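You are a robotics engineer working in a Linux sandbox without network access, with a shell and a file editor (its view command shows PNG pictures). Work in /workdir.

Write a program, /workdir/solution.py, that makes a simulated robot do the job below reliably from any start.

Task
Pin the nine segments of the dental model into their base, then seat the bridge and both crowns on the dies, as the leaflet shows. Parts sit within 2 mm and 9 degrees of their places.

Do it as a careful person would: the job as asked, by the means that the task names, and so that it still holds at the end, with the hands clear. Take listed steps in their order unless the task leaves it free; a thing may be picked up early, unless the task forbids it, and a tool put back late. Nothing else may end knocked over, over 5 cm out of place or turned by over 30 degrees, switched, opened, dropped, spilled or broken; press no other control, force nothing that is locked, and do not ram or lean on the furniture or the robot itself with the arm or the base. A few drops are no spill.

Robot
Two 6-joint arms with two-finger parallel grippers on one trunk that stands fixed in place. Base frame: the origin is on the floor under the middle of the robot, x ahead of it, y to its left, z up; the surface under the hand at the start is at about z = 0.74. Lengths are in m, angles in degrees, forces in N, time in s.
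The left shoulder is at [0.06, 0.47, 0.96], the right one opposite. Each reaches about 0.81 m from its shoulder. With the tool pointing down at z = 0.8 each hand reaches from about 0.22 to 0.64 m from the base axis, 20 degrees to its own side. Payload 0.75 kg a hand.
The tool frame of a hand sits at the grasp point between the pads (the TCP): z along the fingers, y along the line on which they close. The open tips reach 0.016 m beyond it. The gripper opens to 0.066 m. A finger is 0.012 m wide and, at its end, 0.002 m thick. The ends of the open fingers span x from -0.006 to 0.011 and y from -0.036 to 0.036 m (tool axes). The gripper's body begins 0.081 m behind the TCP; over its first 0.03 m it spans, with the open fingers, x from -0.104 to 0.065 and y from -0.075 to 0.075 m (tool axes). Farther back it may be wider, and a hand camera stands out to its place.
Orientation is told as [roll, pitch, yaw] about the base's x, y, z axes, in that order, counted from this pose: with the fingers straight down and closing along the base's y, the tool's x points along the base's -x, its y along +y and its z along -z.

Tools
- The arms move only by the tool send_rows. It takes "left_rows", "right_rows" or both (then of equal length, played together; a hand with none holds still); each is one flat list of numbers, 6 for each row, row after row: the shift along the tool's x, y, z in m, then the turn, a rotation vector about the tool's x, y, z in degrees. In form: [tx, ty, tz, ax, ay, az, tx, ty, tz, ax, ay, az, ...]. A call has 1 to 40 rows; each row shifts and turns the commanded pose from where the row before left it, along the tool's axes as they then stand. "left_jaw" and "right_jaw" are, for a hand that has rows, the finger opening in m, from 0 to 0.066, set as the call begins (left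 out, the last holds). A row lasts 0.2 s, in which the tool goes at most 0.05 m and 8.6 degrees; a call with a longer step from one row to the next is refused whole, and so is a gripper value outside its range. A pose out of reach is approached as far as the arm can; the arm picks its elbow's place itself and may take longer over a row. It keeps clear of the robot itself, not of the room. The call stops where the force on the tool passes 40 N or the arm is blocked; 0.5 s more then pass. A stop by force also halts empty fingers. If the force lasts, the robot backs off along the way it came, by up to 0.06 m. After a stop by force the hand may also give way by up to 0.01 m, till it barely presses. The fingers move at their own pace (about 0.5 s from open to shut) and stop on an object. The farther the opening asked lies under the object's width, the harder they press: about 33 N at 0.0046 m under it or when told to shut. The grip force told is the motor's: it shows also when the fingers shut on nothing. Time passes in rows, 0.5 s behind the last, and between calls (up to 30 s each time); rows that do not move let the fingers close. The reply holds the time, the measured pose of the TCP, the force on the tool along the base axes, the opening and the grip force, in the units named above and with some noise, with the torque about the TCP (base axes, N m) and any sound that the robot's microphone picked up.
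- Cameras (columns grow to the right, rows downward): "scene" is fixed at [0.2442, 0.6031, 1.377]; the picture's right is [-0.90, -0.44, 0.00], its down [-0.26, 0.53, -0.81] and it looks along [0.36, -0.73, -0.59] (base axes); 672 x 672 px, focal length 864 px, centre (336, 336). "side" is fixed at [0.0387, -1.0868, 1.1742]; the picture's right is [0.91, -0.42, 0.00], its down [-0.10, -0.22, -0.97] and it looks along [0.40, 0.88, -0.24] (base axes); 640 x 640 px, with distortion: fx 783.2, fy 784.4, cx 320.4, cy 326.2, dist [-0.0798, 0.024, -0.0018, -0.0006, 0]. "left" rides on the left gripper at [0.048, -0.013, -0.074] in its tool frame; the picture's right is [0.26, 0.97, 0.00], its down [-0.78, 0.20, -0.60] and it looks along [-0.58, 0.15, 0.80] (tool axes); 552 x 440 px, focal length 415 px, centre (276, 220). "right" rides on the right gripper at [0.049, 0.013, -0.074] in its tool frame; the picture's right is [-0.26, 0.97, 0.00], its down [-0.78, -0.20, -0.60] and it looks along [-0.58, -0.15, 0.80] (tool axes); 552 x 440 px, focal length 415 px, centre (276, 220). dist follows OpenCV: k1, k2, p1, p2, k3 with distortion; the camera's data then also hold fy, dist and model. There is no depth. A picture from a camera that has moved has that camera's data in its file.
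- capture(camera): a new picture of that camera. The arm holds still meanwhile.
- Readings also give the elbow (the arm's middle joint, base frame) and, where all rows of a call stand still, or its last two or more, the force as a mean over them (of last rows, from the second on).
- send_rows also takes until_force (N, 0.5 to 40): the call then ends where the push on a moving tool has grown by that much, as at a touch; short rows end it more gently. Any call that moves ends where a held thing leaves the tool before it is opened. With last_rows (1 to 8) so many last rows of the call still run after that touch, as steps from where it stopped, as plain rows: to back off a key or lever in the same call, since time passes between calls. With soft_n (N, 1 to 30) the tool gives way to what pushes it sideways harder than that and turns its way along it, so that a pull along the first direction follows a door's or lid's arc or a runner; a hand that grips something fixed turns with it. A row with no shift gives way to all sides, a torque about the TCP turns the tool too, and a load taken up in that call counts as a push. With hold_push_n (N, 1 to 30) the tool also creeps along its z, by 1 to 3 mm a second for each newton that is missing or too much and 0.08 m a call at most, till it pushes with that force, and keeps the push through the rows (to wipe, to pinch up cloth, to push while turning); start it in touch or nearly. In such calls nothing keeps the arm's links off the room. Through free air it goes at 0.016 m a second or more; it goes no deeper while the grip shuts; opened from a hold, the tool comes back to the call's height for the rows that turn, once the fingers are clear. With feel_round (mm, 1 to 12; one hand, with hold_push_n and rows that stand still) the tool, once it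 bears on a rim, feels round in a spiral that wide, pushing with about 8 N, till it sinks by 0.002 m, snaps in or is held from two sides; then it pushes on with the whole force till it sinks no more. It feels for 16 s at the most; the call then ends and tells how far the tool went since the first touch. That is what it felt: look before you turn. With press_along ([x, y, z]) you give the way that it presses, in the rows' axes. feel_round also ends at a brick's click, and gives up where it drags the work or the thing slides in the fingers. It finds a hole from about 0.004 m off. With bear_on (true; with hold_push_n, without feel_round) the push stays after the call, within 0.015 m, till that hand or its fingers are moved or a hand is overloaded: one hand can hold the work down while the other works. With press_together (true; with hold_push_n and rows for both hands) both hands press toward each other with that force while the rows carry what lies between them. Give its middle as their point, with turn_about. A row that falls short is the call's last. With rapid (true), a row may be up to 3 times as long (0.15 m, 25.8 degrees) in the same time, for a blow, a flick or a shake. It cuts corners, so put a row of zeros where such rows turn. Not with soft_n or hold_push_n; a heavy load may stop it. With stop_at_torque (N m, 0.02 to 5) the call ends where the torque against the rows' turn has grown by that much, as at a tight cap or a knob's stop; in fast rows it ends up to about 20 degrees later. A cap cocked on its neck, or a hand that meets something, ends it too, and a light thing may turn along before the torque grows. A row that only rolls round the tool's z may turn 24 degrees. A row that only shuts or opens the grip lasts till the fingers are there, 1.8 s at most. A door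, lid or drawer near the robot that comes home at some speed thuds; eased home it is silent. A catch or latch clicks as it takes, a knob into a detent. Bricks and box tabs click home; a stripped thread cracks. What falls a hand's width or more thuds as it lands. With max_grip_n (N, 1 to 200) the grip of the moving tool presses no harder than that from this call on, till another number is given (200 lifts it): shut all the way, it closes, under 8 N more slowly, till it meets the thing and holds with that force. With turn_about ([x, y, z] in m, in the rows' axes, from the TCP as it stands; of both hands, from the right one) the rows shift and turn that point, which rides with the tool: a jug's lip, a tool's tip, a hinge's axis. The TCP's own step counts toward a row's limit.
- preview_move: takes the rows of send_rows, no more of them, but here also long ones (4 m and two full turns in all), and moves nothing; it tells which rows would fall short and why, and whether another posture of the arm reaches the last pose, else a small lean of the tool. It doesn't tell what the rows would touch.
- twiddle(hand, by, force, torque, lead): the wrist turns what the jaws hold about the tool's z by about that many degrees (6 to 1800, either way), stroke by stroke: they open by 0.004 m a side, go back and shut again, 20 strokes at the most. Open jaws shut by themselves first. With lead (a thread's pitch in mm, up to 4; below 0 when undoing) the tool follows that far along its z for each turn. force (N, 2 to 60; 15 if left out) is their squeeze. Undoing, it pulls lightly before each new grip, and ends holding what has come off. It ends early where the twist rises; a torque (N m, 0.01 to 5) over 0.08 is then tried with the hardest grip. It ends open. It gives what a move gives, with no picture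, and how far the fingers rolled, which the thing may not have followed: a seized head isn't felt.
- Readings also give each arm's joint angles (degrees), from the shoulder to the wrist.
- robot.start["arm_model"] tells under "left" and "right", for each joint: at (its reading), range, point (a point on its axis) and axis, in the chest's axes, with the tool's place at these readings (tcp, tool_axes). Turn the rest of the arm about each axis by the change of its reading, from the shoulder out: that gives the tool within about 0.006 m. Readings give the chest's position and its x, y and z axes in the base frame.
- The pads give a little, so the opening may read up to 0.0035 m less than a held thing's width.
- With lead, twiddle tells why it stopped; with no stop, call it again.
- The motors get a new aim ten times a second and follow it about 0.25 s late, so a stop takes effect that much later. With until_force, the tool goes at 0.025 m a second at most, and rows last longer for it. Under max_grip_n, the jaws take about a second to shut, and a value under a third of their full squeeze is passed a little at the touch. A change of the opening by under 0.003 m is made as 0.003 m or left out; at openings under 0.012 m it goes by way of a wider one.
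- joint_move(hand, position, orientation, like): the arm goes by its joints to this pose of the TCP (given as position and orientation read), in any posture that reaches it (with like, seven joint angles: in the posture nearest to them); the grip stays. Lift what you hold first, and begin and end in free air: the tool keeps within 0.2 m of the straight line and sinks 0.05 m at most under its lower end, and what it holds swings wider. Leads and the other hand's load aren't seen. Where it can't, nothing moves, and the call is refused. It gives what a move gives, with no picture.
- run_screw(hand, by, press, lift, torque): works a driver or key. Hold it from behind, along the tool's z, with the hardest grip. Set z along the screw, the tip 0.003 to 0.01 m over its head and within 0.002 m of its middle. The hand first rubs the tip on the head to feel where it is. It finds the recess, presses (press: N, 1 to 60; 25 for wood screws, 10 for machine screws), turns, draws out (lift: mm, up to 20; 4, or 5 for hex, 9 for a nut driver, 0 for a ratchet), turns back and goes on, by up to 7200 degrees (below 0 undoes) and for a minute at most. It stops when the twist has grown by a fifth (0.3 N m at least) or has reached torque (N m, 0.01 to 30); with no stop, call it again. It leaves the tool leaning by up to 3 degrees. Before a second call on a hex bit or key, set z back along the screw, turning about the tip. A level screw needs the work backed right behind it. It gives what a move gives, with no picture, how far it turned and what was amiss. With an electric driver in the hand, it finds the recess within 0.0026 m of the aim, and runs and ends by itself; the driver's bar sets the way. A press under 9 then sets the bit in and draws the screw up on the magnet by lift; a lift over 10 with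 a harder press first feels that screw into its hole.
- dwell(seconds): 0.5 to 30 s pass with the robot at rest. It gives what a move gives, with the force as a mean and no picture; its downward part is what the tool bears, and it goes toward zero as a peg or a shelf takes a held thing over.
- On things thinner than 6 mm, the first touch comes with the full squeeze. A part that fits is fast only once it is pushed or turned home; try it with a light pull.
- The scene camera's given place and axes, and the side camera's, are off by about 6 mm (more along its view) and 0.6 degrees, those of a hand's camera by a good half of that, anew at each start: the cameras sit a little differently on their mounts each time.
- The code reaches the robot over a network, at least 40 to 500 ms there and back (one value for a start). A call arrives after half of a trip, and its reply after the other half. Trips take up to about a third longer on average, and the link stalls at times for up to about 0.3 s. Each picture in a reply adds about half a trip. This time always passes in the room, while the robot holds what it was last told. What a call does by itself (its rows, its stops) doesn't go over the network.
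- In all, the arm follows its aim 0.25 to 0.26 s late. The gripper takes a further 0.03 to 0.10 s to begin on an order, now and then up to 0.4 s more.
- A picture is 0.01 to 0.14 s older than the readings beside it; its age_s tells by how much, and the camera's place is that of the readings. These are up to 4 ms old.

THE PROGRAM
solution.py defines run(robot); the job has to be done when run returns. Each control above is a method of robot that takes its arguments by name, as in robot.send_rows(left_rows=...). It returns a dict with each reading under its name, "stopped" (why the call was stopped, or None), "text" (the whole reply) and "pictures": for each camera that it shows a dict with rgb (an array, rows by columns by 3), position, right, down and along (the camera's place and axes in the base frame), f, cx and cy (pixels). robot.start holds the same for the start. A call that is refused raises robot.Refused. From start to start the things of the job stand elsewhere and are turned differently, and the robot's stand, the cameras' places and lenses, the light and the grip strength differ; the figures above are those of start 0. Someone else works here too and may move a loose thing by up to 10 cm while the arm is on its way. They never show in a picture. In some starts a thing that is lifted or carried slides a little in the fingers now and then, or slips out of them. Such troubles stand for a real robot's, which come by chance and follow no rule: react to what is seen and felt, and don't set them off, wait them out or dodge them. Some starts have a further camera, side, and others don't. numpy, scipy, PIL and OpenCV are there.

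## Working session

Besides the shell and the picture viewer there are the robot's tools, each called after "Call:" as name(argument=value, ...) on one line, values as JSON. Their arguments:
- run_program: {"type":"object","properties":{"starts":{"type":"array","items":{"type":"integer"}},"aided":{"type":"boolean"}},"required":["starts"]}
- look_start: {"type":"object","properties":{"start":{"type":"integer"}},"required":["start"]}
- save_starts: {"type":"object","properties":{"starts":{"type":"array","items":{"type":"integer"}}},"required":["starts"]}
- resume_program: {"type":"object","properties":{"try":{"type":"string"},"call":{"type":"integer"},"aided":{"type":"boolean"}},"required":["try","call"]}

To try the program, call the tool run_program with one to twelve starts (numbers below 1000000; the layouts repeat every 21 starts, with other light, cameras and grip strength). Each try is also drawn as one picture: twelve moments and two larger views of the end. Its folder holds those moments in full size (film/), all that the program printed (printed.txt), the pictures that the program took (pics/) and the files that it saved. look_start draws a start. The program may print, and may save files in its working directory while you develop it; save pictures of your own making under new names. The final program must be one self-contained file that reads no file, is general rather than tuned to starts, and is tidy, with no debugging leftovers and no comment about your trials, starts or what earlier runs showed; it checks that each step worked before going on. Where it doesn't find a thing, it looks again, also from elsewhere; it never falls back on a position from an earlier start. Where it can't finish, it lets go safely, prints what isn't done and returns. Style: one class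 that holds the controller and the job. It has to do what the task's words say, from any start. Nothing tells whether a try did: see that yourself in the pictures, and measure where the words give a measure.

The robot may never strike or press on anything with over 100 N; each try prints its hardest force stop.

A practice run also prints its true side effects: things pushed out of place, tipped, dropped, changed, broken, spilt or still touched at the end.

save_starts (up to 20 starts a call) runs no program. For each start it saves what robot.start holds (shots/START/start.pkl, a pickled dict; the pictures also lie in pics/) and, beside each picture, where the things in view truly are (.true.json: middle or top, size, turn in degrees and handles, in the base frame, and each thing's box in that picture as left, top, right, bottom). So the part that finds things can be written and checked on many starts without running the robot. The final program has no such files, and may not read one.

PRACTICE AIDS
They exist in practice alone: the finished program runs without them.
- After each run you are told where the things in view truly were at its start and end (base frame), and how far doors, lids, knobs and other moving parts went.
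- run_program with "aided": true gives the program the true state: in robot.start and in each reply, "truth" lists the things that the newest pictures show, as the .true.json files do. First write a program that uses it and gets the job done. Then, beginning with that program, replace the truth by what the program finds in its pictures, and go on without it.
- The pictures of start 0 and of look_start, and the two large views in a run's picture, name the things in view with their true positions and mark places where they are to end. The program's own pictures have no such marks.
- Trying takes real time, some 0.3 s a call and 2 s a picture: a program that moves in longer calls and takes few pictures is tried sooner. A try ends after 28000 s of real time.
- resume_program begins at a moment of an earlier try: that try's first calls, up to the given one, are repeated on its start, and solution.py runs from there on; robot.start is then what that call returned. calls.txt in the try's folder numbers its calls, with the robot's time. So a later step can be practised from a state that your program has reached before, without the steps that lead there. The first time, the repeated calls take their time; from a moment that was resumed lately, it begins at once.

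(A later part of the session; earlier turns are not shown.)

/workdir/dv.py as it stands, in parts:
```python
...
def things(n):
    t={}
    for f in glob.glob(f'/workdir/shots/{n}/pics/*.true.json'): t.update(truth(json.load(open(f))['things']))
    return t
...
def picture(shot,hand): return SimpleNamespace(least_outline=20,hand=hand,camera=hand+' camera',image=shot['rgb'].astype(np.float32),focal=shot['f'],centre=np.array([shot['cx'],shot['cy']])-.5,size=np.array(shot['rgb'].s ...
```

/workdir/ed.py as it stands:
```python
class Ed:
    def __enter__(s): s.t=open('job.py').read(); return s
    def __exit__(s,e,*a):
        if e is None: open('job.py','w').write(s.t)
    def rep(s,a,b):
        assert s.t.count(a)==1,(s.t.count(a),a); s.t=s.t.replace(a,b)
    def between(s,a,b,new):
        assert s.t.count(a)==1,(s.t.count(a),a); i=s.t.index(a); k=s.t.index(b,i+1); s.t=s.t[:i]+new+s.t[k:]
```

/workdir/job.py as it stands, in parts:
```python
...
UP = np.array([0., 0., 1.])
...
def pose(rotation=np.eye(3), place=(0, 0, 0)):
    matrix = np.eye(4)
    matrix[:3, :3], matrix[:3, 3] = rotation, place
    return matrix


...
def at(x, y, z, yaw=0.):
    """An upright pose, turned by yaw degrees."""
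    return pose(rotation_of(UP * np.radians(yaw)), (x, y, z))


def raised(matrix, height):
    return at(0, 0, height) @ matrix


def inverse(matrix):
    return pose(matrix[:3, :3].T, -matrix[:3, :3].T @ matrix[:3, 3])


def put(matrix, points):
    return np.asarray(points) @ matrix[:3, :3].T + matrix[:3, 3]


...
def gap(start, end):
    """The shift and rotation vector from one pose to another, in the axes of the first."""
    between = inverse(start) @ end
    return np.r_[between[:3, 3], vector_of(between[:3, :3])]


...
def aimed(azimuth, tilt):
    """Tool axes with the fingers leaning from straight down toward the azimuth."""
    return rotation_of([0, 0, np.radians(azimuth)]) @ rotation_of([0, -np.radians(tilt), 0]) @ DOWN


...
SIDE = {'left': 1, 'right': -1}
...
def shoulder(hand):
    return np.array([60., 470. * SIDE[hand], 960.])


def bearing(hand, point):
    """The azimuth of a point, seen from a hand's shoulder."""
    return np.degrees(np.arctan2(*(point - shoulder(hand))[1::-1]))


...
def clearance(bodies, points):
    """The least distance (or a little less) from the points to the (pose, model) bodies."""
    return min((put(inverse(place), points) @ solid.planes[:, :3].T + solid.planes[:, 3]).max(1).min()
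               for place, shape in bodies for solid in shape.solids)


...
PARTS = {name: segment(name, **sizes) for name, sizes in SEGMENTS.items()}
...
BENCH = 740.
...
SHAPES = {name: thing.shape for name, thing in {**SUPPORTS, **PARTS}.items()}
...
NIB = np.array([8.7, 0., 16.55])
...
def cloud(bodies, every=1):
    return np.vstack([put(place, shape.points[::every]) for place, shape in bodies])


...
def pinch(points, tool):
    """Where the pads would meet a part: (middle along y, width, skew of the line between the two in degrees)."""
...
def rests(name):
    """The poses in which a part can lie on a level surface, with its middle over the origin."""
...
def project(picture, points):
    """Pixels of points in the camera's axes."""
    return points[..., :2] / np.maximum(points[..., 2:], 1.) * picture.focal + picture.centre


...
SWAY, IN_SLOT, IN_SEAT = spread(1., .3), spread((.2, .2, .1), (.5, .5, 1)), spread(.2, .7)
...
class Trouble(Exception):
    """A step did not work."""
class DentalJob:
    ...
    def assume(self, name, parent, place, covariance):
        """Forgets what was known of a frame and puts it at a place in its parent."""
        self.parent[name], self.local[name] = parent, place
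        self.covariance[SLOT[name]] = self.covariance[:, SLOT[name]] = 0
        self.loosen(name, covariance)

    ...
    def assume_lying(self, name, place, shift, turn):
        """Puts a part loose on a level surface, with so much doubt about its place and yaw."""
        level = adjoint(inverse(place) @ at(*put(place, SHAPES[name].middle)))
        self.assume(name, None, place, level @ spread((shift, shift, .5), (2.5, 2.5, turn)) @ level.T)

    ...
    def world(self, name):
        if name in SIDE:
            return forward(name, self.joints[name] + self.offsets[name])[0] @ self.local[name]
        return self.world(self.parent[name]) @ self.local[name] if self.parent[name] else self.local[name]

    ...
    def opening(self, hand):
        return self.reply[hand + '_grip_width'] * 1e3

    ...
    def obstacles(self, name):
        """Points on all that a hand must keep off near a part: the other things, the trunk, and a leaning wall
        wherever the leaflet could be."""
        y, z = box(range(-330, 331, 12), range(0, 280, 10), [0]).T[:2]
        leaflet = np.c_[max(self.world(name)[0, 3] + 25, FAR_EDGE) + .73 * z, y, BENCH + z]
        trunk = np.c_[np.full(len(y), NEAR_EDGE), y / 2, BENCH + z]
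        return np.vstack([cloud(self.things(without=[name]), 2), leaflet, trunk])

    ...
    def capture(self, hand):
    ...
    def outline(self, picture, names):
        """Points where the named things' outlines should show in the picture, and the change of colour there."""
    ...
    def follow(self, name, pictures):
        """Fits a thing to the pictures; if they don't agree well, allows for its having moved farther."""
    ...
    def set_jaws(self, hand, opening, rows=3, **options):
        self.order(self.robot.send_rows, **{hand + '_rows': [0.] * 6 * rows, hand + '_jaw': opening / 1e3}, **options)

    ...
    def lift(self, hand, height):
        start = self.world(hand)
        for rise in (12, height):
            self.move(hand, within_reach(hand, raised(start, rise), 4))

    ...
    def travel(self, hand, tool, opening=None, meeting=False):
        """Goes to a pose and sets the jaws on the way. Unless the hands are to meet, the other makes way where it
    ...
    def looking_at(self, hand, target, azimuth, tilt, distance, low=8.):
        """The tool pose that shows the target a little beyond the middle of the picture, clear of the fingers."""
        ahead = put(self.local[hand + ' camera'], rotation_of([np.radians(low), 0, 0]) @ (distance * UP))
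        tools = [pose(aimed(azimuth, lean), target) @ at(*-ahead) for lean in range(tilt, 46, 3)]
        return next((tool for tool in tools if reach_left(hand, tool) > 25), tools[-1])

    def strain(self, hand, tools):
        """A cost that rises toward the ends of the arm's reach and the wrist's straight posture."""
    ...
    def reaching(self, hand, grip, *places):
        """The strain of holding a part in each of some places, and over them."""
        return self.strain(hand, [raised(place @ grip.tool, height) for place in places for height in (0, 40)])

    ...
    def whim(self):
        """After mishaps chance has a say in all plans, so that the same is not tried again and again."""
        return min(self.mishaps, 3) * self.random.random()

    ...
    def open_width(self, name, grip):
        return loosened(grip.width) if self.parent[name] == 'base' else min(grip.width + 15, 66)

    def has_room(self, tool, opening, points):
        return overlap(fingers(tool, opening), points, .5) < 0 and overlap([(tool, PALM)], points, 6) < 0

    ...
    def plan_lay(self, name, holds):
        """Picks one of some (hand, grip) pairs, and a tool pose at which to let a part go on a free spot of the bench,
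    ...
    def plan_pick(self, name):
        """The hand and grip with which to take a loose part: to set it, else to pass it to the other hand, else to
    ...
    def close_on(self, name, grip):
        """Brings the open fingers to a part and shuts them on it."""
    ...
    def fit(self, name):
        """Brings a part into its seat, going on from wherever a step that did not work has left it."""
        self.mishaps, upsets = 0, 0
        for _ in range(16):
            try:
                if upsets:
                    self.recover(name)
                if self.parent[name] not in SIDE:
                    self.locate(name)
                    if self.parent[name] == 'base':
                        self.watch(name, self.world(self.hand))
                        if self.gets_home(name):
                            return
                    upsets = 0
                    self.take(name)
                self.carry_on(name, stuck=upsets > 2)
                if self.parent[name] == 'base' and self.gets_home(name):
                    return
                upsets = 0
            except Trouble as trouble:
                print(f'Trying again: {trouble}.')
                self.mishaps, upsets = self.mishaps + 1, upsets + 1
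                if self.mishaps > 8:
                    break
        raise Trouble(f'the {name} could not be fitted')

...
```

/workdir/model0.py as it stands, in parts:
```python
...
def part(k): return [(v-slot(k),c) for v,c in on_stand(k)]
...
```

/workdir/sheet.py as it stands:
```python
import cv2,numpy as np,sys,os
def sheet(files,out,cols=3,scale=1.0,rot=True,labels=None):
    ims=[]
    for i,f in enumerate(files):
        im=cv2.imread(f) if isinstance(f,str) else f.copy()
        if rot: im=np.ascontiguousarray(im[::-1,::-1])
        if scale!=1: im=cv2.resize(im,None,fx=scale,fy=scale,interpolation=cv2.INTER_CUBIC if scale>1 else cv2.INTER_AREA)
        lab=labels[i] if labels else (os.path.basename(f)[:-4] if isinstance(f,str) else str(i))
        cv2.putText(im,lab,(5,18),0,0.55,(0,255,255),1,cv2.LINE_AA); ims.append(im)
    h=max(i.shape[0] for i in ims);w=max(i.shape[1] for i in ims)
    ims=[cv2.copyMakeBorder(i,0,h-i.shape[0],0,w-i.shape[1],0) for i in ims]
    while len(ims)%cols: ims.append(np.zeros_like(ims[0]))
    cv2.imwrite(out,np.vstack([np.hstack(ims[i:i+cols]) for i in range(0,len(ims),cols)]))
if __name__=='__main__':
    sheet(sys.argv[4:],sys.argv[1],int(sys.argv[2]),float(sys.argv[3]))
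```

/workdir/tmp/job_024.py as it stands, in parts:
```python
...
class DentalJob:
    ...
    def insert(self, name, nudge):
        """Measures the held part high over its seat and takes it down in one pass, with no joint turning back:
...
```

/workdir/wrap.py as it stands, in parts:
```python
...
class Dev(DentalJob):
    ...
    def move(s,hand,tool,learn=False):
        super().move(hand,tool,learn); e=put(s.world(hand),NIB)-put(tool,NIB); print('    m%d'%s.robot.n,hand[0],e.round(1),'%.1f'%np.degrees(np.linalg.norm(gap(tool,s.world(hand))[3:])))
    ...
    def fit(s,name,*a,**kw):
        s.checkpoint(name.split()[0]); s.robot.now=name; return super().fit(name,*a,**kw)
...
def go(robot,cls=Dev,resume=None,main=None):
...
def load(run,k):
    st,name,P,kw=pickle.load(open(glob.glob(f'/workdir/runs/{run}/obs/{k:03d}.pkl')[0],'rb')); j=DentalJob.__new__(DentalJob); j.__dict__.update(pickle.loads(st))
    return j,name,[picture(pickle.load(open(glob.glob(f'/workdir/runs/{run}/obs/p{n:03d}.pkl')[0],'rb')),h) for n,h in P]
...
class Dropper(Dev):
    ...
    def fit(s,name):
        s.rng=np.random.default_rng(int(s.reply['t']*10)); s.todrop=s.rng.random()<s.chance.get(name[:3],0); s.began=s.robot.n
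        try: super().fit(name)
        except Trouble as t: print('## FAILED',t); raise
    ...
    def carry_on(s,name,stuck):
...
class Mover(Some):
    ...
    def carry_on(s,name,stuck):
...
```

View /workdir/tmp/a.png

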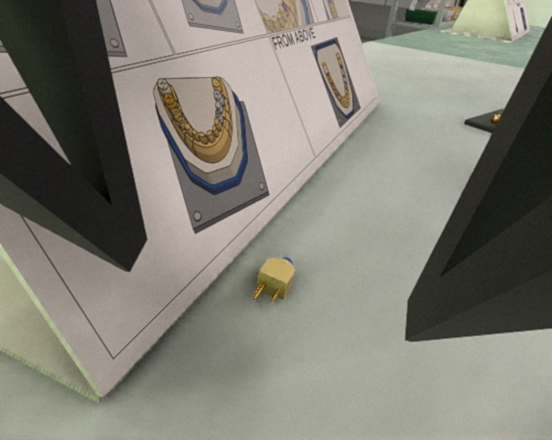

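```bash
cd /workdir && for d in runs/05[468]_* runs/061_* runs/06[34]_*; do f=$d/full.txt; [ -f $f ] || f=$d/printed.txt; n=$(grep -c "Trying again" $f); [ $n -gt 0 ] && echo "$(basename $d): $(grep "Trying again" $f | sed 's/Trying again: //; s/a move was stopped (stopped ([a-z]* hand): //; s/; the commanded.*//' | uniq -c | sed 's/  */ /g' | tr '\n' ';' | cut -c1-260)"; done
```

```text
054_start36:  1 the gold crown is not to be seen at its seat.;
056_start107:  1 the fingers get no hold on the front teeth segment.;
056_start114:  1 the held thing left the tool;
058_start29:  1 the gold crown is not to be seen at its seat.; 1 the white crown is not where it was.;
058_start6:  1 a pose is out of the left arm's reach.;
058_start9:  1 the green die is not to be seen at its seat.;
061_start1002:  1 a pose is out of the left arm's reach.;
061_start1004:  1 the white crown is not in the hand.;
061_start1006:  1 the held thing left the tool;
061_start1008:  1 the gold crown is not where it was.;
061_start1010:  1 the fingers get no hold on the silver bridge.;
063_start129:  1 the white crown is not where it was.;
063_start131:  1 the held thing left the tool;
063_start137:  1 the held thing left the tool;
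064_start123:  1 the held thing left the tool; 1 the blue die is nowhere to be seen.; 4 there is no way to hold the blue die.; 1 a move was refused (it found no way there; nothing moved).;
064_start138:  1 a move was stopped (stopped in row 1 (right hand): the held thing left the tool; 1 the silver bridge is nowhere to be seen.; 1 a pose is out of the right arm's reach.;
064_start140:  2 the held thing left the tool; 1 a move was refused (it found no way there; nothing moved).;
064_start142:  1 the fingers get no hold on the gold crown.;
```

```bash
cd /workdir && cat > tmp/e.py <<'E'
from ed import Ed
with Ed() as e:
    e.rep('''def holding_poses(name, rest):''','''def skimming(spot, azimuth, tilt):
    """The tool pose with the fingertips just over a spot on a level surface."""
    return raised(pose(aimed(azimuth, tilt), spot), 1.5 + 5 * abs(np.sin(np.radians(tilt)))) @ at(5, 0, 0) @ at(*-NIB)


def holding_poses(name, rest):''')
    e.rep('''    """Tool poses at a standing part's holds, or with the fingertips just over the surface that it lies on."""''','''    """Tool poses at a standing part's holds, or along a lying part."""''')
    e.rep('''    return [pose(aimed(azimuth, tilt), (*spot, 1.5 + 5 * abs(np.sin(np.radians(tilt))))) @ at(5, 0, 0) @ at(*-NIB)
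''','''    return [skimming((*spot, 0), azimuth, tilt)
''')
    e.rep('''        lay it down in a better way."""''','''        lay it down in a better way. The grip is None where no firm one is to be had."""''')
    e.rep('''            raise Trouble(f'there is no way to hold the {name}')
        return self.plan_lay(name, [(hand, grip) for cost, hand, grip in holds if cost < holds[0][0] + 4])
''','''            return SimpleNamespace(cost=np.inf, grip=None)
        return self.plan_lay(name, [(hand, grip) for cost, hand, grip in holds if cost < holds[0][0] + 4])

    def plan_tow(self, name):
        """A hand, any pinch of it on a loose part, and a way over the bench to a nearer and freer place."""
        place, points, others = self.world(name), self.obstacles(name), self.things(without=[name])
        body, middle = put(place, SHAPES[name].points), put(place, SHAPES[name].middle)
        hand, pinches = nearer_hand(middle), []
        for azimuth, tilt in product(range(0, 360, 15), (0, 20, 35, 42, 48)):
            spot = put(at(*middle[:2], max(body[:, 2].min(), BENCH), azimuth), (tilt / 12, 0, 0))
            tool = skimming(spot, azimuth, tilt)
            across, width, _ = pinch(body, tool)
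            grip = SimpleNamespace(tool=inverse(place) @ tool @ at(0, across, 0), width=width)
            if width > 2:
                pinches.append((width / 4 + self.reaching(hand, grip, place) + self.whim(), grip))
        ways = [put(at(0, 0, 0, turn), (length, 0, 0)) for turn, length in product(range(0, 360, 20), (30, 60, 90))]
        ways.sort(key=lambda way: np.linalg.norm(middle + way - (380, 220 * SIDE[hand], BENCH))
                  - 3 * min(clearance(others, body[::9] + way), 50))
        for way, (cost, grip) in product(ways[:18], sorted(pinches, key=lambda option: option[0])[:8]):
            stops = [at(*way * share) @ place for share in np.linspace(0, 1, 4)]
            if cost + self.reaching(hand, grip, stops[-1]) < np.inf and all(
                    clearance(others, put(raised(stop, 2), SHAPES[name].points[::9])) > 0
                    and self.has_room(stop @ grip.tool, self.open_width(name, grip), points) for stop in stops):
                return hand, grip, way
        raise Trouble(f'there is no way to hold the {name}')
''')
    e.rep('''def forward(hand, joints):''','''def nearer_hand(point):
    return 'left' if point[1] > 0 else 'right'


def forward(hand, joints):''')
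    e.rep('''        self.hand = min(SIDE, key=lambda side: np.linalg.norm(spot - shoulder(side)))
''','''        self.hand = nearer_hand(spot)
''')
    e.rep('''        """Picks a part up that has just been looked at."""''','''        """Picks a part up that has just been looked at, or first draws it to where that can be done."""''')
    e.rep('''        if plan.grip is None:
            plan = self.plan_pick(name)
''','''        if plan.grip is None and support == PARTS[name].support:
            plan = self.plan_pick(name)
        if plan.grip is None:
            self.tow(name)
            return
''')
    e.rep('''    def take(self, name):''','''    def tow(self, name):
        """Draws a loose part over the bench."""
        if self.parent[name]:
            raise Trouble(f'there is no way to hold the {name}')
        self.hand, grip, way = self.plan_tow(name)
        print('   tow', way, grip.width)
        self.close_on(name, grip)
        self.lifted.add(name)
        place, tool = self.world(name), self.world(self.hand)
        for share in np.linspace(0, 1, 4):
            self.assume_lying(name, at(*way * share) @ place, 15, 30)
            self.move(self.hand, at(*way * share + 4 * UP) @ tool)
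        self.set_jaws(self.hand, self.open_width(name, grip))
        self.lift(self.hand, 45)

    def take(self, name):''')
    e.rep('''                self.carry_on(name, stuck=upsets > 2)
''','''                if self.parent[name] in SIDE:
                    self.carry_on(name, stuck=upsets > 2)
''')
E
python tmp/e.py && cat > tmp/h2.py <<'E'
from wrap import *
j,name,P=load('064_start123',55); t=time.time(); h,g,way=j.plan_tow(name); T=j.world(name)@g.tool
print(h,g.width,way,np.degrees(np.arctan2(T[1,2],T[0,2])),np.degrees(np.arccos(-T[2,2])),time.time()-t)
open('tmp/ck123.pkl','wb').write(pickle.load(open('runs/064_start123/obs/055.pkl','rb'))[0])
E
python tmp/h2.py; cat > solution.py <<'E'
import sys; sys.path.insert(0,'/workdir')
from wrap import *
def run(robot): go(robot,Dev,('/workdir/tmp/ck123.pkl',377),lambda j:(j.fit('blue die'),print('ok')))
E
sed -n 376,378p runs/064_start123/calls.txt | cut -c1-100
```

```text
left 15.296612222618805 [-60.   0.   0.] -59.99999999999999 35.000000000000014 1.4363634586334229
376 429.5 s dwell
377 429.7 s capture
378 435.8 s send_rows
```

Call:
resume_program(try="064_start123", call=377, aided=true)

```text
start 123: the program ran to its end; ended at 716 s after 239 calls; force stops 0; side effects: none; picture: runs/065_start123/film.png
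truly, at the start (base frame, m): front teeth segment middle [0.502, 0.168, 0.768], turned -108.0 degrees; canine segment middle [0.484, 0.125, 0.768], turned -108.0 degrees; premolar segment middle [0.409, -0.156, 0.768], turned -61.0 degrees; blue die middle [0.462, -0.252, 0.767], turned -61.0 degrees; green die middle [0.474, 0.092, 0.767], turned -108.0 degrees; purple die middle [0.426, -0.187, 0.767], turned -61.0 degrees; bare ridge segment middle [0.478, -0.281, 0.763], turned -61.0 degrees; red die middle [0.514, 0.216, 0.767], turned -108.0 degrees; back molar segment middle [0.444, -0.219, 0.767], turned -61.0 degrees; gold crown middle [0.623, -0.175, 0.75], turned -106.0 degrees; white crown middle [0.598, -0.262, 0.75], turned -106.0 degrees; silver bridge middle [0.611, -0.219, 0.75], turned -16.0 degrees; die stand middle [0.444, -0.219, 0.751], turned -61.0 degrees; die stand middle [0.494, 0.154, 0.751], turned -108.0 degrees; mixing tile middle [0.611, -0.219, 0.743], turned -106.0 degrees
truly, at the end (base frame, m): front teeth segment middle [0.502, 0.168, 0.768], turned -108.0 degrees; canine segment middle [0.484, 0.125, 0.768], turned -108.0 degrees; premolar segment middle [0.409, -0.156, 0.768], turned -61.0 degrees; blue die middle [0.546, -0.004, 0.789], turned -167.0 degrees; green die middle [0.474, 0.092, 0.767], turned -108.0 degrees; purple die middle [0.53, -0.05, 0.789], turned -27.0 degrees; bare ridge segment middle [0.478, -0.281, 0.763], turned -61.0 degrees; red die middle [0.514, 0.216, 0.767], turned -108.0 degrees; back molar segment middle [0.444, -0.219, 0.767], turned -61.0 degrees; gold crown middle [0.623, -0.175, 0.75], turned -106.0 degrees; white crown middle [0.598, -0.262, 0.75], turned -106.0 degrees; silver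 bridge middle [0.611, -0.219, 0.75], turned -16.0 degrees; die stand middle [0.494, 0.154, 0.751], turned -108.0 degrees; mixing tile middle [0.611, -0.219, 0.743], turned -106.0 degrees; die stand middle [0.444, -0.219, 0.751], turned -61.0 degrees; leaflet middle [0.802, 0.07, 0.873], turned -81.0 degrees
ok cpu 52
```

```bash
cd /workdir
grep -vE "^    m[0-9]|^  o[0-9]+ |shown|aim|at seat|enter" runs/065_start123/full.txt | sed 's/  */ /g; s/\(\.[0-9][0-9]\)[0-9]*/\1/g; s/np.float64//g; s/np.int64//g' | cut -c1-170 | head -50
```

```text
== blue call 377 t 429.5
 tried c383 60 13s [((0), (53.4)), ((0), (52.8)), ((0), (52.2)), ((3), (49.7))] [665. 170. 745.] true (array([662., 179., 745.]), -169.0)
 tried c390 8 1s [((0), (25.3)), ((0), (24.8)), ((1), (14.0)), ((1), (12.0))] [666. 170. 745.] true (array([662., 179., 745.]), -169.0)
 cost inf
 tow [-60. 0. 0.] 15.43
 ## leaflet 9 at 400 left
 ## leaflet 6 at 405 left
 grip miss [1.11 0.97 0.44]
 grip miss [-0.16 0.23 -1.16]
 grip miss [-0.38 -0.12 1.02]
 grip miss [-0.26 -0.76 -0.3 ]
 width 15.0 15.43 0
 tried c449 60 12s [((0), (46.4)), ((0), (46.2)), ((0), (41.6)), ((1), (29.6))] [606. 167. 745.] true (array([602., 175., 745.]), -166.0)
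 tried c455 8 1s [((0), (49.9)), ((0), (48.9)), ((3), (38.6)), ((3), (34.8))] [606. 166. 746.] true (array([602., 175., 745.]), -166.0)
 cost 9.52
 plan left 9.52 0 13.45 [(-81.0), (-36.0)] [(8.0), (-125.0)]
 grip miss [-0.5 -0.36 -0.03]
 width 13.5 13.45 0
 carry inf 5.31
 meet [402.94 -25.42 918.23] [array([ 46., 42., 105., 148., 72., 2.]), array([ 64., 21., 96., -57., 40., 127.])]
 grip miss [0.65 0.31 0.79]
 width 5.4 6.41 0
 carry 2.01 inf
 room 0.0
 free 3.48
 SEATED blue die [ 0.03 -0.08 -0.2 ] [-0.14 -0.06 0.08]
ok
```

```bash
cd /workdir && cp job.py tmp/job_065.py && cat >> wrap.py <<'E'
class Far(Some):
    """drops parts far off, or close by other things"""
    budget=600
    def tow(s,name): print('  ## towing',name,s.robot.n); super().tow(name)
    def carry_on(s,name,stuck):
        if not s.todrop: return Dev.carry_on(s,name,stuck)
        s.todrop=False; h=s.hand; P=cloud(s.things(without=[name]),2); O=s.obstacles(name); near=s.rng.random()<.35
        for k in range(99999):
            p=np.r_[s.rng.uniform(280,650),SIDE[h]*s.rng.uniform(-60,400),BENCH+s.rng.uniform(22,36)]
            T=pose(aimed(s.rng.uniform(0,360),s.rng.uniform(-15,70)),p); d=np.linalg.norm((P-p)[:,:2],axis=1).min()
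            if not(18<d<28 if near else d>35 and np.linalg.norm((p-shoulder(nearer_hand(p)))[:2])>610): continue
            c,yaw=s.robot.seen.get('leaflet',(np.array([710,0,0]),-90))
            if put(inverse(at(c[0],c[1],740,yaw)),p)[1]>-96.5-35: continue
            if s.strain(h,[T,raised(T,60)])<8 and s.has_room(T,40,P): break
        s.travel(h,T); s.set_jaws(h,s.opening(h)+20); s.lift(h,50); s.travel(h,s.looking_at(h,p*[1,1,0]+BENCH*UP,bearing(h,p),-5,330),66); s.capture(h)
        c=s.robot.seen[name][0]; print('  ## dropped',s.robot.n,'near' if near else 'far',p.round(),c)
        if c[2]>760: s.assume(name,PARTS[name].support,PARTS[name].slot,IN_SLOT)
        else: s.assume_lying(name,at(c[0]+s.rng.normal()*6,c[1]+s.rng.normal()*6,BENCH)@rests(name)[0],10,30)
E
cat > solution.py <<'E'
import sys; sys.path.insert(0,'/workdir')
from wrap import *
class M(Far):
    parts=('fro','can','pur','pre','blu','gre','bac','gol','whi'); chance={k:.6 for k in parts}
def run(robot): go(robot,M)
E
```

```text
(no output)
```

Call:
run_program(starts=[143,144,145,146], aided=true)

```text
start 143: the program ran to its end; ended at 3029 s after 1971 calls; force stops 0; side effects: none; picture: runs/066_start143/film.png
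truly, at the start (base frame, m): front teeth segment middle [0.534, 0.167, 0.768], turned -95.0 degrees; canine segment middle [0.526, 0.12, 0.768], turned -95.0 degrees; premolar segment middle [0.478, -0.121, 0.768], turned -93.0 degrees; blue die middle [0.473, -0.23, 0.767], turned -93.0 degrees; green die middle [0.523, 0.086, 0.767], turned -95.0 degrees; purple die middle [0.476, -0.156, 0.767], turned -93.0 degrees; bare ridge segment middle [0.471, -0.264, 0.763], turned -93.0 degrees; red die middle [0.535, 0.215, 0.767], turned -95.0 degrees; back molar segment middle [0.475, -0.192, 0.767], turned -93.0 degrees; gold crown middle [0.604, -0.188, 0.75], turned -112.0 degrees; white crown middle [0.571, -0.272, 0.75], turned -112.0 degrees; silver bridge middle [0.588, -0.23, 0.75], turned -22.0 degrees; die stand middle [0.475, -0.192, 0.751], turned -93.0 degrees; die stand middle [0.529, 0.151, 0.751], turned -95.0 degrees; mixing tile middle [0.588, -0.23, 0.743], turned -112.0 degrees
truly, at the end (base frame, m): front teeth segment middle [0.517, -0.033, 0.79], turned -75.0 degrees; canine segment middle [0.523, -0.014, 0.79], turned -143.0 degrees; premolar segment middle [0.533, -0.009, 0.79], turned -158.0 degrees; blue die middle [0.546, -0.005, 0.789], turned -168.0 degrees; green die middle [0.558, -0.003, 0.789], turned -175.0 degrees; purple die middle [0.53, -0.05, 0.789], turned -27.0 degrees; bare ridge segment middle [0.47, -0.264, 0.763], turned -92.0 degrees; red die middle [0.534, 0.216, 0.767], turned -95.0 degrees; back molar segment middle [0.567, -0.092, 0.747], turned -102.0 degrees; gold crown middle [0.27, -0.304, 0.744], turned -51.0 degrees; white crown middle [0.558, -0.003, 0.803], turned 3.0 degrees; silver bridge middle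 [0.589, -0.231, 0.75], turned -20.0 degrees; die stand middle [0.529, 0.151, 0.751], turned -95.0 degrees; leaflet middle [0.767, -0.089, 0.873], turned -91.0 degrees; die stand middle [0.473, -0.193, 0.751], turned -92.0 degrees; mixing tile middle [0.589, -0.231, 0.743], turned -110.0 degrees
done 7 cpu 819

start 144: the program ran to its end; ended at 2532 s after 1683 calls; force stops 0; side effects: none; picture: runs/066_start144/film.png
truly, at the start (base frame, m): front teeth segment middle [0.502, 0.168, 0.768], turned -108.0 degrees; canine segment middle [0.484, 0.125, 0.768], turned -108.0 degrees; premolar segment middle [0.409, -0.156, 0.768], turned -61.0 degrees; blue die middle [0.462, -0.252, 0.767], turned -61.0 degrees; green die middle [0.474, 0.092, 0.767], turned -108.0 degrees; purple die middle [0.426, -0.187, 0.767], turned -61.0 degrees; bare ridge segment middle [0.478, -0.281, 0.763], turned -61.0 degrees; red die middle [0.514, 0.215, 0.767], turned -108.0 degrees; back molar segment middle [0.444, -0.219, 0.767], turned -61.0 degrees; gold crown middle [0.623, -0.176, 0.75], turned -106.0 degrees; white crown middle [0.598, -0.262, 0.75], turned -106.0 degrees; silver bridge middle [0.611, -0.219, 0.75], turned -16.0 degrees; die stand middle [0.494, 0.154, 0.751], turned -108.0 degrees; die stand middle [0.444, -0.219, 0.751], turned -61.0 degrees; mixing tile middle [0.611, -0.219, 0.743], turned -106.0 degrees
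truly, at the end (base frame, m): front teeth segment middle [0.517, -0.034, 0.79], turned -75.0 degrees; canine segment middle [0.523, -0.015, 0.79], turned -143.0 degrees; premolar segment middle [0.533, -0.009, 0.79], turned -157.0 degrees; blue die middle [0.546, -0.005, 0.789], turned -168.0 degrees; green die middle [0.558, -0.003, 0.789], turned -176.0 degrees; purple die middle [0.53, -0.05, 0.789], turned -27.0 degrees; bare ridge segment middle [0.478, -0.282, 0.763], turned -60.0 degrees; red die middle [0.514, 0.215, 0.767], turned -108.0 degrees; back molar segment middle [0.56, -0.058, 0.789], turned -2.0 degrees; gold crown middle [0.546, -0.005, 0.803], turned 102.0 degrees; white crown middle [0.558, -0.003, 0.803], turned 6.0 degrees; silver bridge middle [0.611, -0.219, 0.75], turned -16.0 degrees; die stand middle [0.494, 0.154, 0.751], turned -108.0 degrees; mixing tile middle [0.611, -0.219, 0.743], turned -106.0 degrees; leaflet middle [0.802, 0.07, 0.873], turned -81.0 degrees; die stand middle [0.442, -0.22, 0.751], turned -60.0 degrees
done 9 cpu 757

start 145: the program ran to its end; ended at 1653 s after 1213 calls; force stops 0; side effects: none; picture: runs/066_start145/film.png
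truly, at the start (base frame, m): front teeth segment middle [0.417, 0.172, 0.768], turned -107.0 degrees; canine segment middle [0.4, 0.129, 0.768], turned -107.0 degrees; premolar segment middle [0.457, -0.164, 0.768], turned -83.0 degrees; blue die middle [0.47, -0.273, 0.767], turned -83.0 degrees; green die middle [0.39, 0.096, 0.767], turned -107.0 degrees; purple die middle [0.461, -0.199, 0.767], turned -83.0 degrees; bare ridge segment middle [0.474, -0.306, 0.763], turned -83.0 degrees; red die middle [0.428, 0.22, 0.767], turned -107.0 degrees; back molar segment middle [0.465, -0.235, 0.767], turned -83.0 degrees; gold crown middle [0.55, -0.192, 0.75], turned -59.0 degrees; white crown middle [0.597, -0.269, 0.75], turned -59.0 degrees; silver bridge middle [0.574, -0.23, 0.75], turned 31.0 degrees; die stand middle [0.409, 0.158, 0.751], turned -107.0 degrees; die stand middle [0.466, -0.235, 0.751], turned -83.0 degrees; mixing tile middle [0.573, -0.23, 0.743], turned -59.0 degrees; leaflet middle [0.75, 0.101, 0.873], turned -74.0 degrees
truly, at the end (base frame, m): front teeth segment middle [0.517, -0.033, 0.79], turned -75.0 degrees; canine segment middle [0.39, 0.354, 0.743], turned -36.0 degrees; premolar segment middle [0.533, -0.009, 0.79], turned -158.0 degrees; blue die middle [0.546, -0.005, 0.789], turned -168.0 degrees; green die middle [0.559, -0.002, 0.789], turned -175.0 degrees; purple die middle [0.53, -0.05, 0.789], turned -28.0 degrees; bare ridge segment middle [0.469, -0.307, 0.763], turned -85.0 degrees; red die middle [0.428, 0.22, 0.767], turned -107.0 degrees; back molar segment middle [0.56, -0.058, 0.789], turned -5.0 degrees; gold crown middle [0.546, -0.005, 0.803], turned -170.0 degrees; white crown middle [0.558,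 -0.002, 0.803], turned 6.0 degrees; silver bridge middle [0.552, -0.229, 0.75], turned 12.0 degrees; leaflet middle [0.75, 0.101, 0.873], turned -74.0 degrees; die stand middle [0.409, 0.158, 0.751], turned -107.0 degrees; mixing tile middle [0.552, -0.229, 0.743], turned -78.0 degrees; die stand middle [0.464, -0.236, 0.751], turned -85.0 degrees
done 8 cpu 344

start 146: the program ran to its end; ended at 2503 s after 1765 calls; force stops 0; side effects: none; picture: runs/066_start146/film.png
truly, at the start (base frame, m): front teeth segment middle [0.513, 0.165, 0.768], turned -53.0 degrees; canine segment middle [0.538, 0.125, 0.768], turned -53.0 degrees; premolar segment middle [0.427, -0.087, 0.768], turned -101.0 degrees; blue die middle [0.406, -0.194, 0.767], turned -101.0 degrees; green die middle [0.558, 0.098, 0.767], turned -53.0 degrees; purple die middle [0.42, -0.121, 0.767], turned -101.0 degrees; bare ridge segment middle [0.4, -0.227, 0.763], turned -101.0 degrees; red die middle [0.481, 0.202, 0.767], turned -53.0 degrees; back molar segment middle [0.414, -0.157, 0.767], turned -101.0 degrees; gold crown middle [0.567, -0.154, 0.75], turned -114.0 degrees; white crown middle [0.531, -0.237, 0.75], turned -114.0 degrees; silver bridge middle [0.55, -0.196, 0.75], turned -24.0 degrees; die stand middle [0.414, -0.157, 0.751], turned -101.0 degrees; mixing tile middle [0.549, -0.195, 0.743], turned -114.0 degrees; die stand middle [0.52, 0.15, 0.751], turned -53.0 degrees
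truly, at the end (base frame, m): front teeth segment middle [0.517, -0.033, 0.79], turned -75.0 degrees; canine segment middle [0.523, -0.015, 0.79], turned -143.0 degrees; premolar segment middle [0.533, -0.009, 0.79], turned -159.0 degrees; blue die middle [0.546, -0.004, 0.789], turned -168.0 degrees; green die middle [0.558, -0.003, 0.789], turned -176.0 degrees; purple die middle [0.53, -0.05, 0.789], turned -27.0 degrees; bare ridge segment middle [0.4, -0.227, 0.763], turned -101.0 degrees; red die middle [0.476, 0.234, 0.767], turned -73.0 degrees; back molar segment middle [0.56, -0.058, 0.789], turned -2.0 degrees; gold crown middle [0.546, -0.004, 0.803], turned 14.0 degrees; white crown middle [0.557, -0.003, 0.803], turned 2.0 degrees; silver bridge middle [0.55, -0.196, 0.75], turned -24.0 degrees; die stand middle [0.495, 0.172, 0.751], turned -73.0 degrees; leaflet middle [0.772, 0.022, 0.873], turned -97.0 degrees; mixing tile middle [0.549, -0.195, 0.743], turned -114.0 degrees; die stand middle [0.413, -0.157, 0.751], turned -101.0 degrees
done 9 cpu 493
```

```bash
cd /workdir; for s in 143 144 145 146; do echo "--- $s"; grep -E "^== |Trying|dropped|towing|laying|passing|searching|gave up|Traceback|Error|leaflet [0-4-]" runs/066_start$s/full.txt | sed 's/  */ /g; s/\(\.[0-9][0-9]\)[0-9]*/\1/g; s/Trying again: /T:/; s/a move was stopped (stopped[^:]*: //; s/; the commanded.*//; s/ segment//g; s/ call / /; s/ t [0-9.]*//; s/## //' | uniq -c | sed 's/^ *1 //; s/^ *//' | tr '\n' '|' | sed 's/|==/\n==/g' | grep -E "dropped|T:" | cut -c1-620; done
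```

```text
--- 143
== front 49|dropped 95 near [556. 270. 769.] [569. 293. 750.]|passing front teeth 130
== premolar 388|dropped 434 near [ 524. -273. 771.] [ 538. -295. 747.]|laying premolar 469|3 T:the fingers get no hold on the premolar.
== green 857|T:the fingers get no hold on the green die.
== back 999|dropped 1054 far [ 556. -107. 775.] [567. -92. 747.]|towing back molar 1066|T:there is no way to hold the back molar.|towing back molar 1078|T:there is no way to hold the back molar.|towing back molar 1089|T:there is no way to hold the back molar.|towing back molar 1101|T:there is no way to hold the back molar.|towing back molar 1112|T:there is no way to hold the back molar.|towing back molar 1124|T:there is no way to hold the back molar.|towing back molar 1135|T:there is no way to hold the back molar.|towing back molar 1148|T:there is no way to hold the back molar.|towing back molar 1160|T:there is n
== gold 1166|dropped 1214 far [ 618. -124. 773.] [ 630. -158. 744.]|T:the fingers get no hold on the gold crown.|laying gold crown 1470|T:the fingers get no hold on the gold crown.|laying gold crown 1677|T:the gold crown is not where it was.|gave up gold crown Error: over budget
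== white 1775|dropped 1822 far [ 623. -126. 770.] [ 622. -139. 744.]|laying white crown 1882|
--- 144
== purple 204|dropped 251 far [ 635. -124. 775.] [ 634. -114. 744.]|passing purple die 289
== premolar 418|dropped 464 far [ 602. -122. 763.] [ 593. -131. 747.]|laying premolar 496|passing premolar 553
== back 855|dropped 918 far [455. 0. 764.] [464. 8. 748.]|passing back molar 954
== gold 1054|dropped 1101 far [ 573. -134. 769.] [ 569. -136. 744.]|laying gold crown 1141
== white 1258|dropped 1307 near [ 577. -303. 770.] [ 577. -286. 744.]|searching white crown 1346|T:the white crown is nowhere to be seen.|searching white crown 1483|T:the white crown is nowhere to be seen.|
--- 145
== canine 127|dropped 170 far [537. 58. 765.] [536. 38. 743.]|passing canine 201|T:the canine is not in the hand.|passing canine 228|T:the canine is not in the hand.|passing canine 245|T:the canine is not in the hand.|laying canine 261|passing canine 324|T:the canine is not in the hand.|passing canine 345|T:the canine is not in the hand.|passing canine 355|T:the canine is not in the hand.|laying canine 367|passing canine 413|T:the canine is not in the hand.|passing canine 426|T:the canine is not in the hand.|passing canine 445|T:the canine is not where it was.|gave up canine the canine could not be fitted|laying 
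== back 788|dropped 836 near [ 531. -156. 766.] [ 529. -136. 747.]
== white 995|dropped 1081 far [454. 2. 763.] [460. -2. 744.]|laying white crown 1114|
--- 146
== front 51|dropped 96 far [630. 160. 772.] [620. 195. 750.]|passing front teeth 128
== canine 332|dropped 405 near [427. 220. 762.] [426. 208. 743.]|passing canine 439
== green 753|dropped 828 near [451. 143. 771.] [414. 154. 747.]|passing green die 857
== back 947|dropped 999 far [ 614. -110. 773.] [621. -92. 747.]|passing back molar 1046
== gold 1155|dropped 1200 near [ 385. -263. 765.] [ 383. -270. 744.]|2 T:the gold crown is not where it was.
== white 1348|dropped 1393 far [ 611. -204. 772.] [ 577. -228. 745.]|laying white crown 1437|laying white crown 1512|laying white crown 1555|laying white crown 1606|laying white crown 1657|
```

```bash
cd /workdir
sed -n '/passing canine segment 201/,/laying canine segment 261/p' runs/066_start145/full.txt | grep -vE "^    m[0-9]" | sed 's/  */ /g; s/\(\.[0-9][0-9]\)[0-9]*/\1/g' | cut -c1-150 | head -50; cat tmp/vw.py
```

```text
 ## passing canine segment 201
 meet [356.81 -72.39 949.65] [array([ 57., 46., 100., 168., 82., 153.]), array([ 41., 8., 106., 48., 46., -131.])]
 o52 c223r+224l canine FAIL 0.00/0 [0. 0. 0.] [0. 0. 0.] 0.1s
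 o53 c223r+224l canine FAIL 0.00/0 [0. 0. 0.] [0. 0. 0.] 0.1s
 o54 c223r+224l canine FAIL 0.00/0 [0. 0. 0.] [0. 0. 0.] 0.1s
Trying again: the canine segment is not in the hand.
 o55 c228l canine 0.61/15 [ 0.2 -0.1 -0.1] [-0.5 1.8 1.8] 0.3s
 o56 c228l canine FAIL 0.48/21 [0. 0. 0.] [0. 0. 0.] 0.3s
 o57 c228l canine FAIL 0.10/6 [0. 0. 0.] [0. 0. 0.] 0.3s
 o58 c228l canine 0.61/20 [-0.1 -0.2 -0.1] [ 3.9 10.5 8. ] 0.3s
 o59 c228l canine FAIL 0.23/8 [0. 0. 0.] [0. 0. 0.] 0.3s
 o60 c228l canine FAIL 0.35/13 [0. 0. 0.] [0. 0. 0.] 0.3s
 o61 c228l canine FAIL 0.32/11 [0. 0. 0.] [0. 0. 0.] 0.3s
 carry inf 4.84
 ## passing canine segment 228
 meet [358.89 -20.59 939.38] [array([ 42., 40., 103., 132., 78., -129.]), array([ 38., 20., 100., 75., 51., -79.])]
 o62 c243r+244l canine FAIL 0.00/0 [0. 0. 0.] [0. 0. 0.] 0.1s
 o63 c243r+244l canine FAIL 0.00/0 [0. 0. 0.] [0. 0. 0.] 0.1s
 o64 c243r+244l canine FAIL 0.00/0 [0. 0. 0.] [0. 0. 0.] 0.1s
Trying again: the canine segment is not in the hand.
 o65 c245l canine FAIL 0.00/0 [0. 0. 0.] [0. 0. 0.] 0.1s
 o66 c245l canine FAIL 0.00/0 [0. 0. 0.] [0. 0. 0.] 0.1s
 o67 c245l canine FAIL 0.00/0 [0. 0. 0.] [0. 0. 0.] 0.1s
 o68 c245l canine FAIL 0.17/20 [0. 0. 0.] [0. 0. 0.] 0.5s
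 o69 c245l canine FAIL 0.00/0 [0. 0. 0.] [0. 0. 0.] 0.1s
 o70 c245l canine FAIL 0.18/34 [0. 0. 0.] [0. 0. 0.] 0.4s
 o71 c245l canine FAIL 0.00/0 [0. 0. 0.] [0. 0. 0.] 0.1s
 carry inf 4.69
 ## passing canine segment 245
 meet [376.92 -0.02 902.24] [array([ 38., 50., 98., 126., 88., -151.]), array([ 43., 23., 99., 72., 37., -97.])]
 o72 c256r+257l canine FAIL 0.00/0 [0. 0. 0.] [0. 0. 0.] 0.1s
 o73 c256r+257l canine FAIL 0.00/0 [0. 0. 0.] [0. 0. 0.] 0.1s
 o74 c256r+257l canine FAIL 0.00/0 [0. 0. 0.] [0. 0. 0.] 0.1s
Trying again: the canine segment is not in the hand.
 o75 c261l canine FAIL 0.00/0 [0. 0. 0.] [0. 0. 0.] 0.1s
 o76 c261l canine FAIL 0.12/5 [0. 0. 0.] [0. 0. 0.] 0.4s
 o77 c261l canine FAIL 0.00/0 [0. 0. 0.] [0. 0. 0.] 0.1s
 o78 c261l canine FAIL 0.00/21 [0. 0. 0.] [0. 0. 0.] 0.3s
 o79 c261l canine FAIL 0.00/0 [0. 0. 0.] [0. 0. 0.] 0.1s
 o80 c261l canine FAIL 0.28/25 [0. 0. 0.] [0. 0. 0.] 0.3s
 o81 c261l canine FAIL 0.00/0 [0. 0. 0.] [0. 0. 0.] 0.1s
 carry inf 5.70
 ## laying canine segment 261
import sys; sys.path.insert(0,'/workdir')
from wrap import *
from sheet import sheet
ims=[];labs=[]
for a in sys.argv[1:]:
    run,k=a.split(':'); run=os.path.basename(glob.glob('runs/'+run.replace('_','_start'))[0]); j,name,P=load(run,int(k)); p=P[0]; name='white crown'
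    V=inverse(j.world(p.camera))@j.world(name); c=project(p,put(V,(0,0,4))); h=50; x,y=np.clip(c.astype(int),h,p.size-h)
    im=cv2.resize(p.image[y-h:y+h,x-h:x+h,::-1].astype(np.uint8),None,fx=3,fy=3,interpolation=cv2.INTER_CUBIC)
    for u,v in j.outline(p,[name]).pixels[::3]: cv2.circle(im,(int((u-x+h+.5)*3),int((v-y+h+.5)*3)),1,(0,0,255),-1)
    ims.append(im); labs.append(a)
sheet(ims,'tmp/a.png',4,1,labels=labs)
```

```bash
cd /workdir && cat > tmp/h3.py <<'E'
from wrap import *
from sheet import sheet
ims=[];labs=[]
for k in (50,52,55,62):
    j,name,P=load('066_start145',k)
    for p in P:
        im=p.image[...,::-1].astype(np.uint8).copy(); V=inverse(j.world(p.camera))@j.world(name)
        for u,v in project(p,put(V,SHAPES[name].points[::12])): cv2.circle(im,(int(u),int(v)),0,(0,0,255),-1)
        ims.append(im); labs.append('%d %s %s'%(k,name[:6],p.hand)); print(k,name,j.parent[name],p.hand,j.opening('left'),j.opening('right'),put(j.local[name],SHAPES[name].middle).round(1))
sheet(ims,'tmp/a.png',3,.8,labels=labs)
E
python tmp/h3.py
```

```text
50 canine segment None left 27.400000000000002 65.9 [538.5  37.4 743.4]
52 canine segment left right 13.100000000000001 22.2 [ 3.1 -0.7 18.1]
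52 canine segment left left 13.100000000000001 22.2 [ 3.1 -0.7 18.1]
55 canine segment left left 13.100000000000001 22.2 [ 3.1 -0.7 18.1]
62 canine segment left right 13.100000000000001 22.2 [ 3.4 -0.8 18.5]
62 canine segment left left 13.100000000000001 22.2 [ 3.4 -0.8 18.5]
```

View /workdir/tmp/a.png

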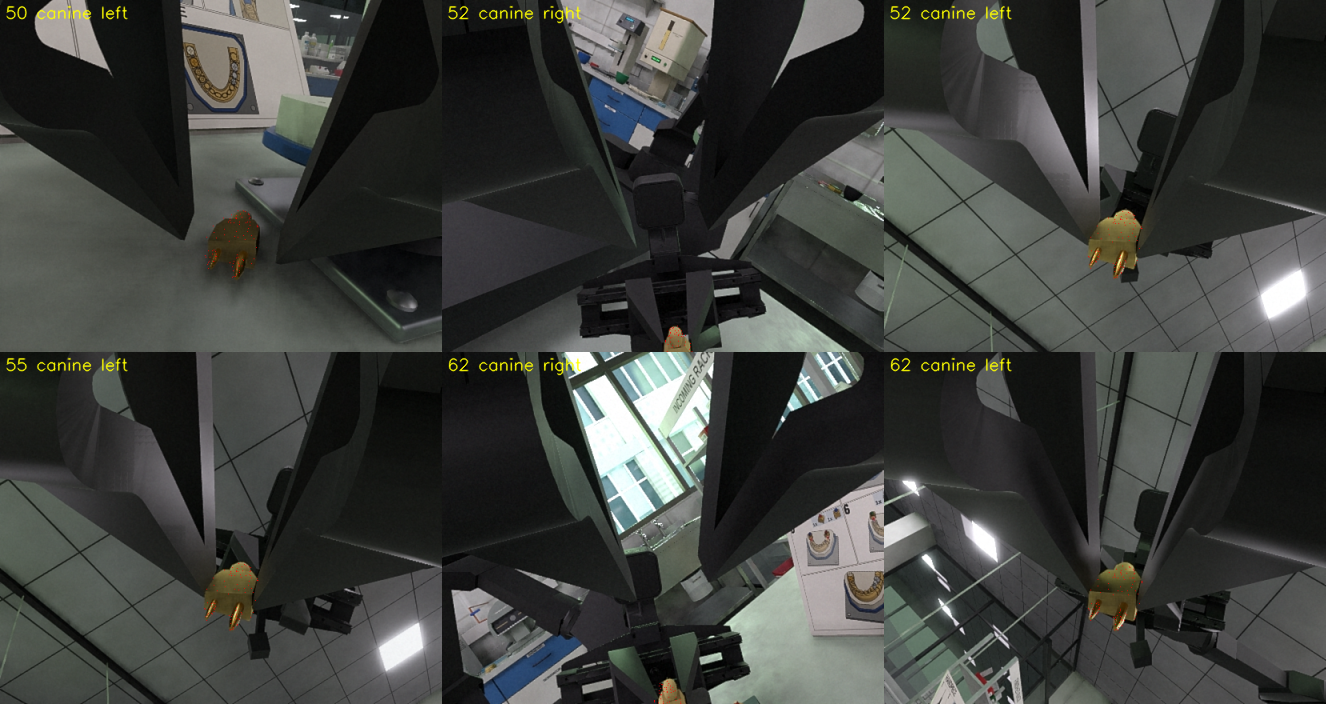

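```bash
cd /workdir && cat > tmp/e.py <<'E'
from ed import Ed
with Ed() as e:
    e.rep('''        for hand in SIDE:
            body = fingers if hand == picture.hand else whole_hand
            scene += [(hand, *piece) for piece in body(self.world(hand), self.opening(hand))]
        camera = self.world(picture.camera)
''','''        camera = self.world(picture.camera)
        # What lies well beyond the things is only background.
        beyond = inverse(camera @ at(0, 0, (inverse(camera) @ self.world(names[0]))[2, 3] + 15))
        for hand in SIDE:
            body = (fingers if hand == picture.hand else whole_hand)(self.world(hand), self.opening(hand))
            scene += [(hand, *piece) for piece in body if put(beyond, cloud([piece], 9))[:, 2].min() < 0]
''')
    e.rep('''            if width > 2:
                pinches.append((width / 4 + self.reaching(hand, grip, place) + self.whim(), grip))
''','''            cost = width / 4 + self.reaching(hand, grip, place) + self.whim()
            if width > 2 and cost < np.inf and self.has_room(place @ grip.tool, self.open_width(name, grip), points):
                pinches.append((cost, grip))
''')
    e.rep("for way, (cost, grip) in product(ways[:18], sorted(pinches, key=lambda option: option[0])[:8]):","for way, (_, grip) in product(ways, sorted(pinches, key=lambda option: option[0])[:8]):")
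    e.rep("if cost + self.reaching(hand, grip, stops[-1]) < np.inf and all(","if self.reaching(hand, grip, stops[-1]) < np.inf and all(")
E
python tmp/e.py && cat > tmp/h2.py <<'E'
from wrap import *
for k in (52,55,62,72):
    j,name,P=load('066_start145',k); A=j.local[name]; print(k,j.follow(name,P),[round(j.outline(p,[name]).weights.sum()) for p in P],gap(A,j.local[name]).round(2))
run='066_start143'
ks=[int(os.path.basename(f)[:3]) for f in sorted(glob.glob(f'runs/{run}/obs/[0-9]*.pkl')) if 1060<pickle.load(open(f,'rb'))[2][0][0]<1067]
j,name,P=load(run,ks[-1]); print(name,j.world(name).round(1), j.world('base')[:3,3]); t=time.time()
cv2.imwrite('tmp/a.png',P[0].image[::-1,::-1,::-1].astype(np.uint8))
try:
    h,g,way=j.plan_tow(name); T=j.world(name)@g.tool
    print(h,g.width,way,np.degrees(np.arctan2(T[1,2],T[0,2])),np.degrees(np.arccos(-T[2,2])),time.time()-t)
except Trouble as e: print(e)
E
python tmp/h2.py
```

```text
52 0.8148726301869108 [22, 98] [-0.52 -0.09 -0.5  -0.   -0.01 -0.02]
55 0.7924133872112782 [97] [-0.7  -0.14 -0.79 -0.01 -0.    0.  ]
62 0.624583940061888 [15, 99] [ 0.25  0.26  0.75 -0.02 -0.04 -0.02]
72 0.6883054328338236 [17, 99] [-0.4   0.01 -0.21 -0.   -0.04 -0.03]
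back molar segment [[ -0.2   0.    1.  559.8]
 [ -1.    0.   -0.2 -81.5]
 [ -0.   -1.    0.  746.8]
 [  0.    0.    0.    1. ]] [536.05 -22.15 785.12]
right 31.40870113491176 [ -5.21 -29.54   0.  ] 90.0 42.0 1.0310804843902588
```

View /workdir/tmp/a.png

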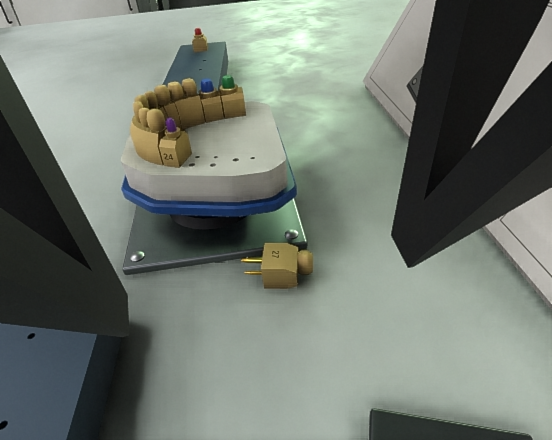

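```bash
cd /workdir && cat > tmp/mk.py <<'E'
import sys,glob,pickle,os
run,call=sys.argv[1],int(sys.argv[2])
best=None
for f in sorted(glob.glob(f'runs/{run}/obs/[0-9]*.pkl')):
    st,name,P,kw=pickle.load(open(f,'rb')); n=max(p[0] for p in P)
    if n<=call and (best is None or n>best[0]): best=n,st,name
open(f'tmp/ck_{run}.pkl','wb').write(best[1]); print(best[0],best[2])
E
python tmp/mk.py 066_start143 1066; python tmp/mk.py 066_start145 190; grep -n "c1[789][0-9]" runs/066_start145/full.txt | cut -c1-70 | head -20
```

```text
1066 back molar segment
190 canine segment
107:   tried c174 60 15s [(np.int64(1), np.float64(39.8)), (np.int64(1
108:   tried c180 8 2s [(np.int64(1), np.float64(46.4)), (np.int64(1),
109:  o45 c180l canine 0.94/105 [ 0.8 -0.1  0.4] [ 0.1 -0.2  0.3] 0.2s
112:  o46 c187l canine 0.80/143 [1.2 0.7 0.6] [ 0.1  0.  -0.6] 0.2s
113:  o47 c187l canine 0.80/143 [1.3 0.7 0.7] [ 0.1  0.  -0.6] 0.4s
114:  o48 c187l canine 0.78/143 [1.3 0.7 0.7] [ 0.1  0.  -0.6] 0.5s
117:  o49 c190l canine 0.89/133 [-0.1  0.4 -0.3] [ 0.1  0.1 -0.2] 0.2s
120:  o50 c196l canine 0.88/132 [ 0.3 -0.8 -0.1] [0.  0.1 0. ] 0.2s
```

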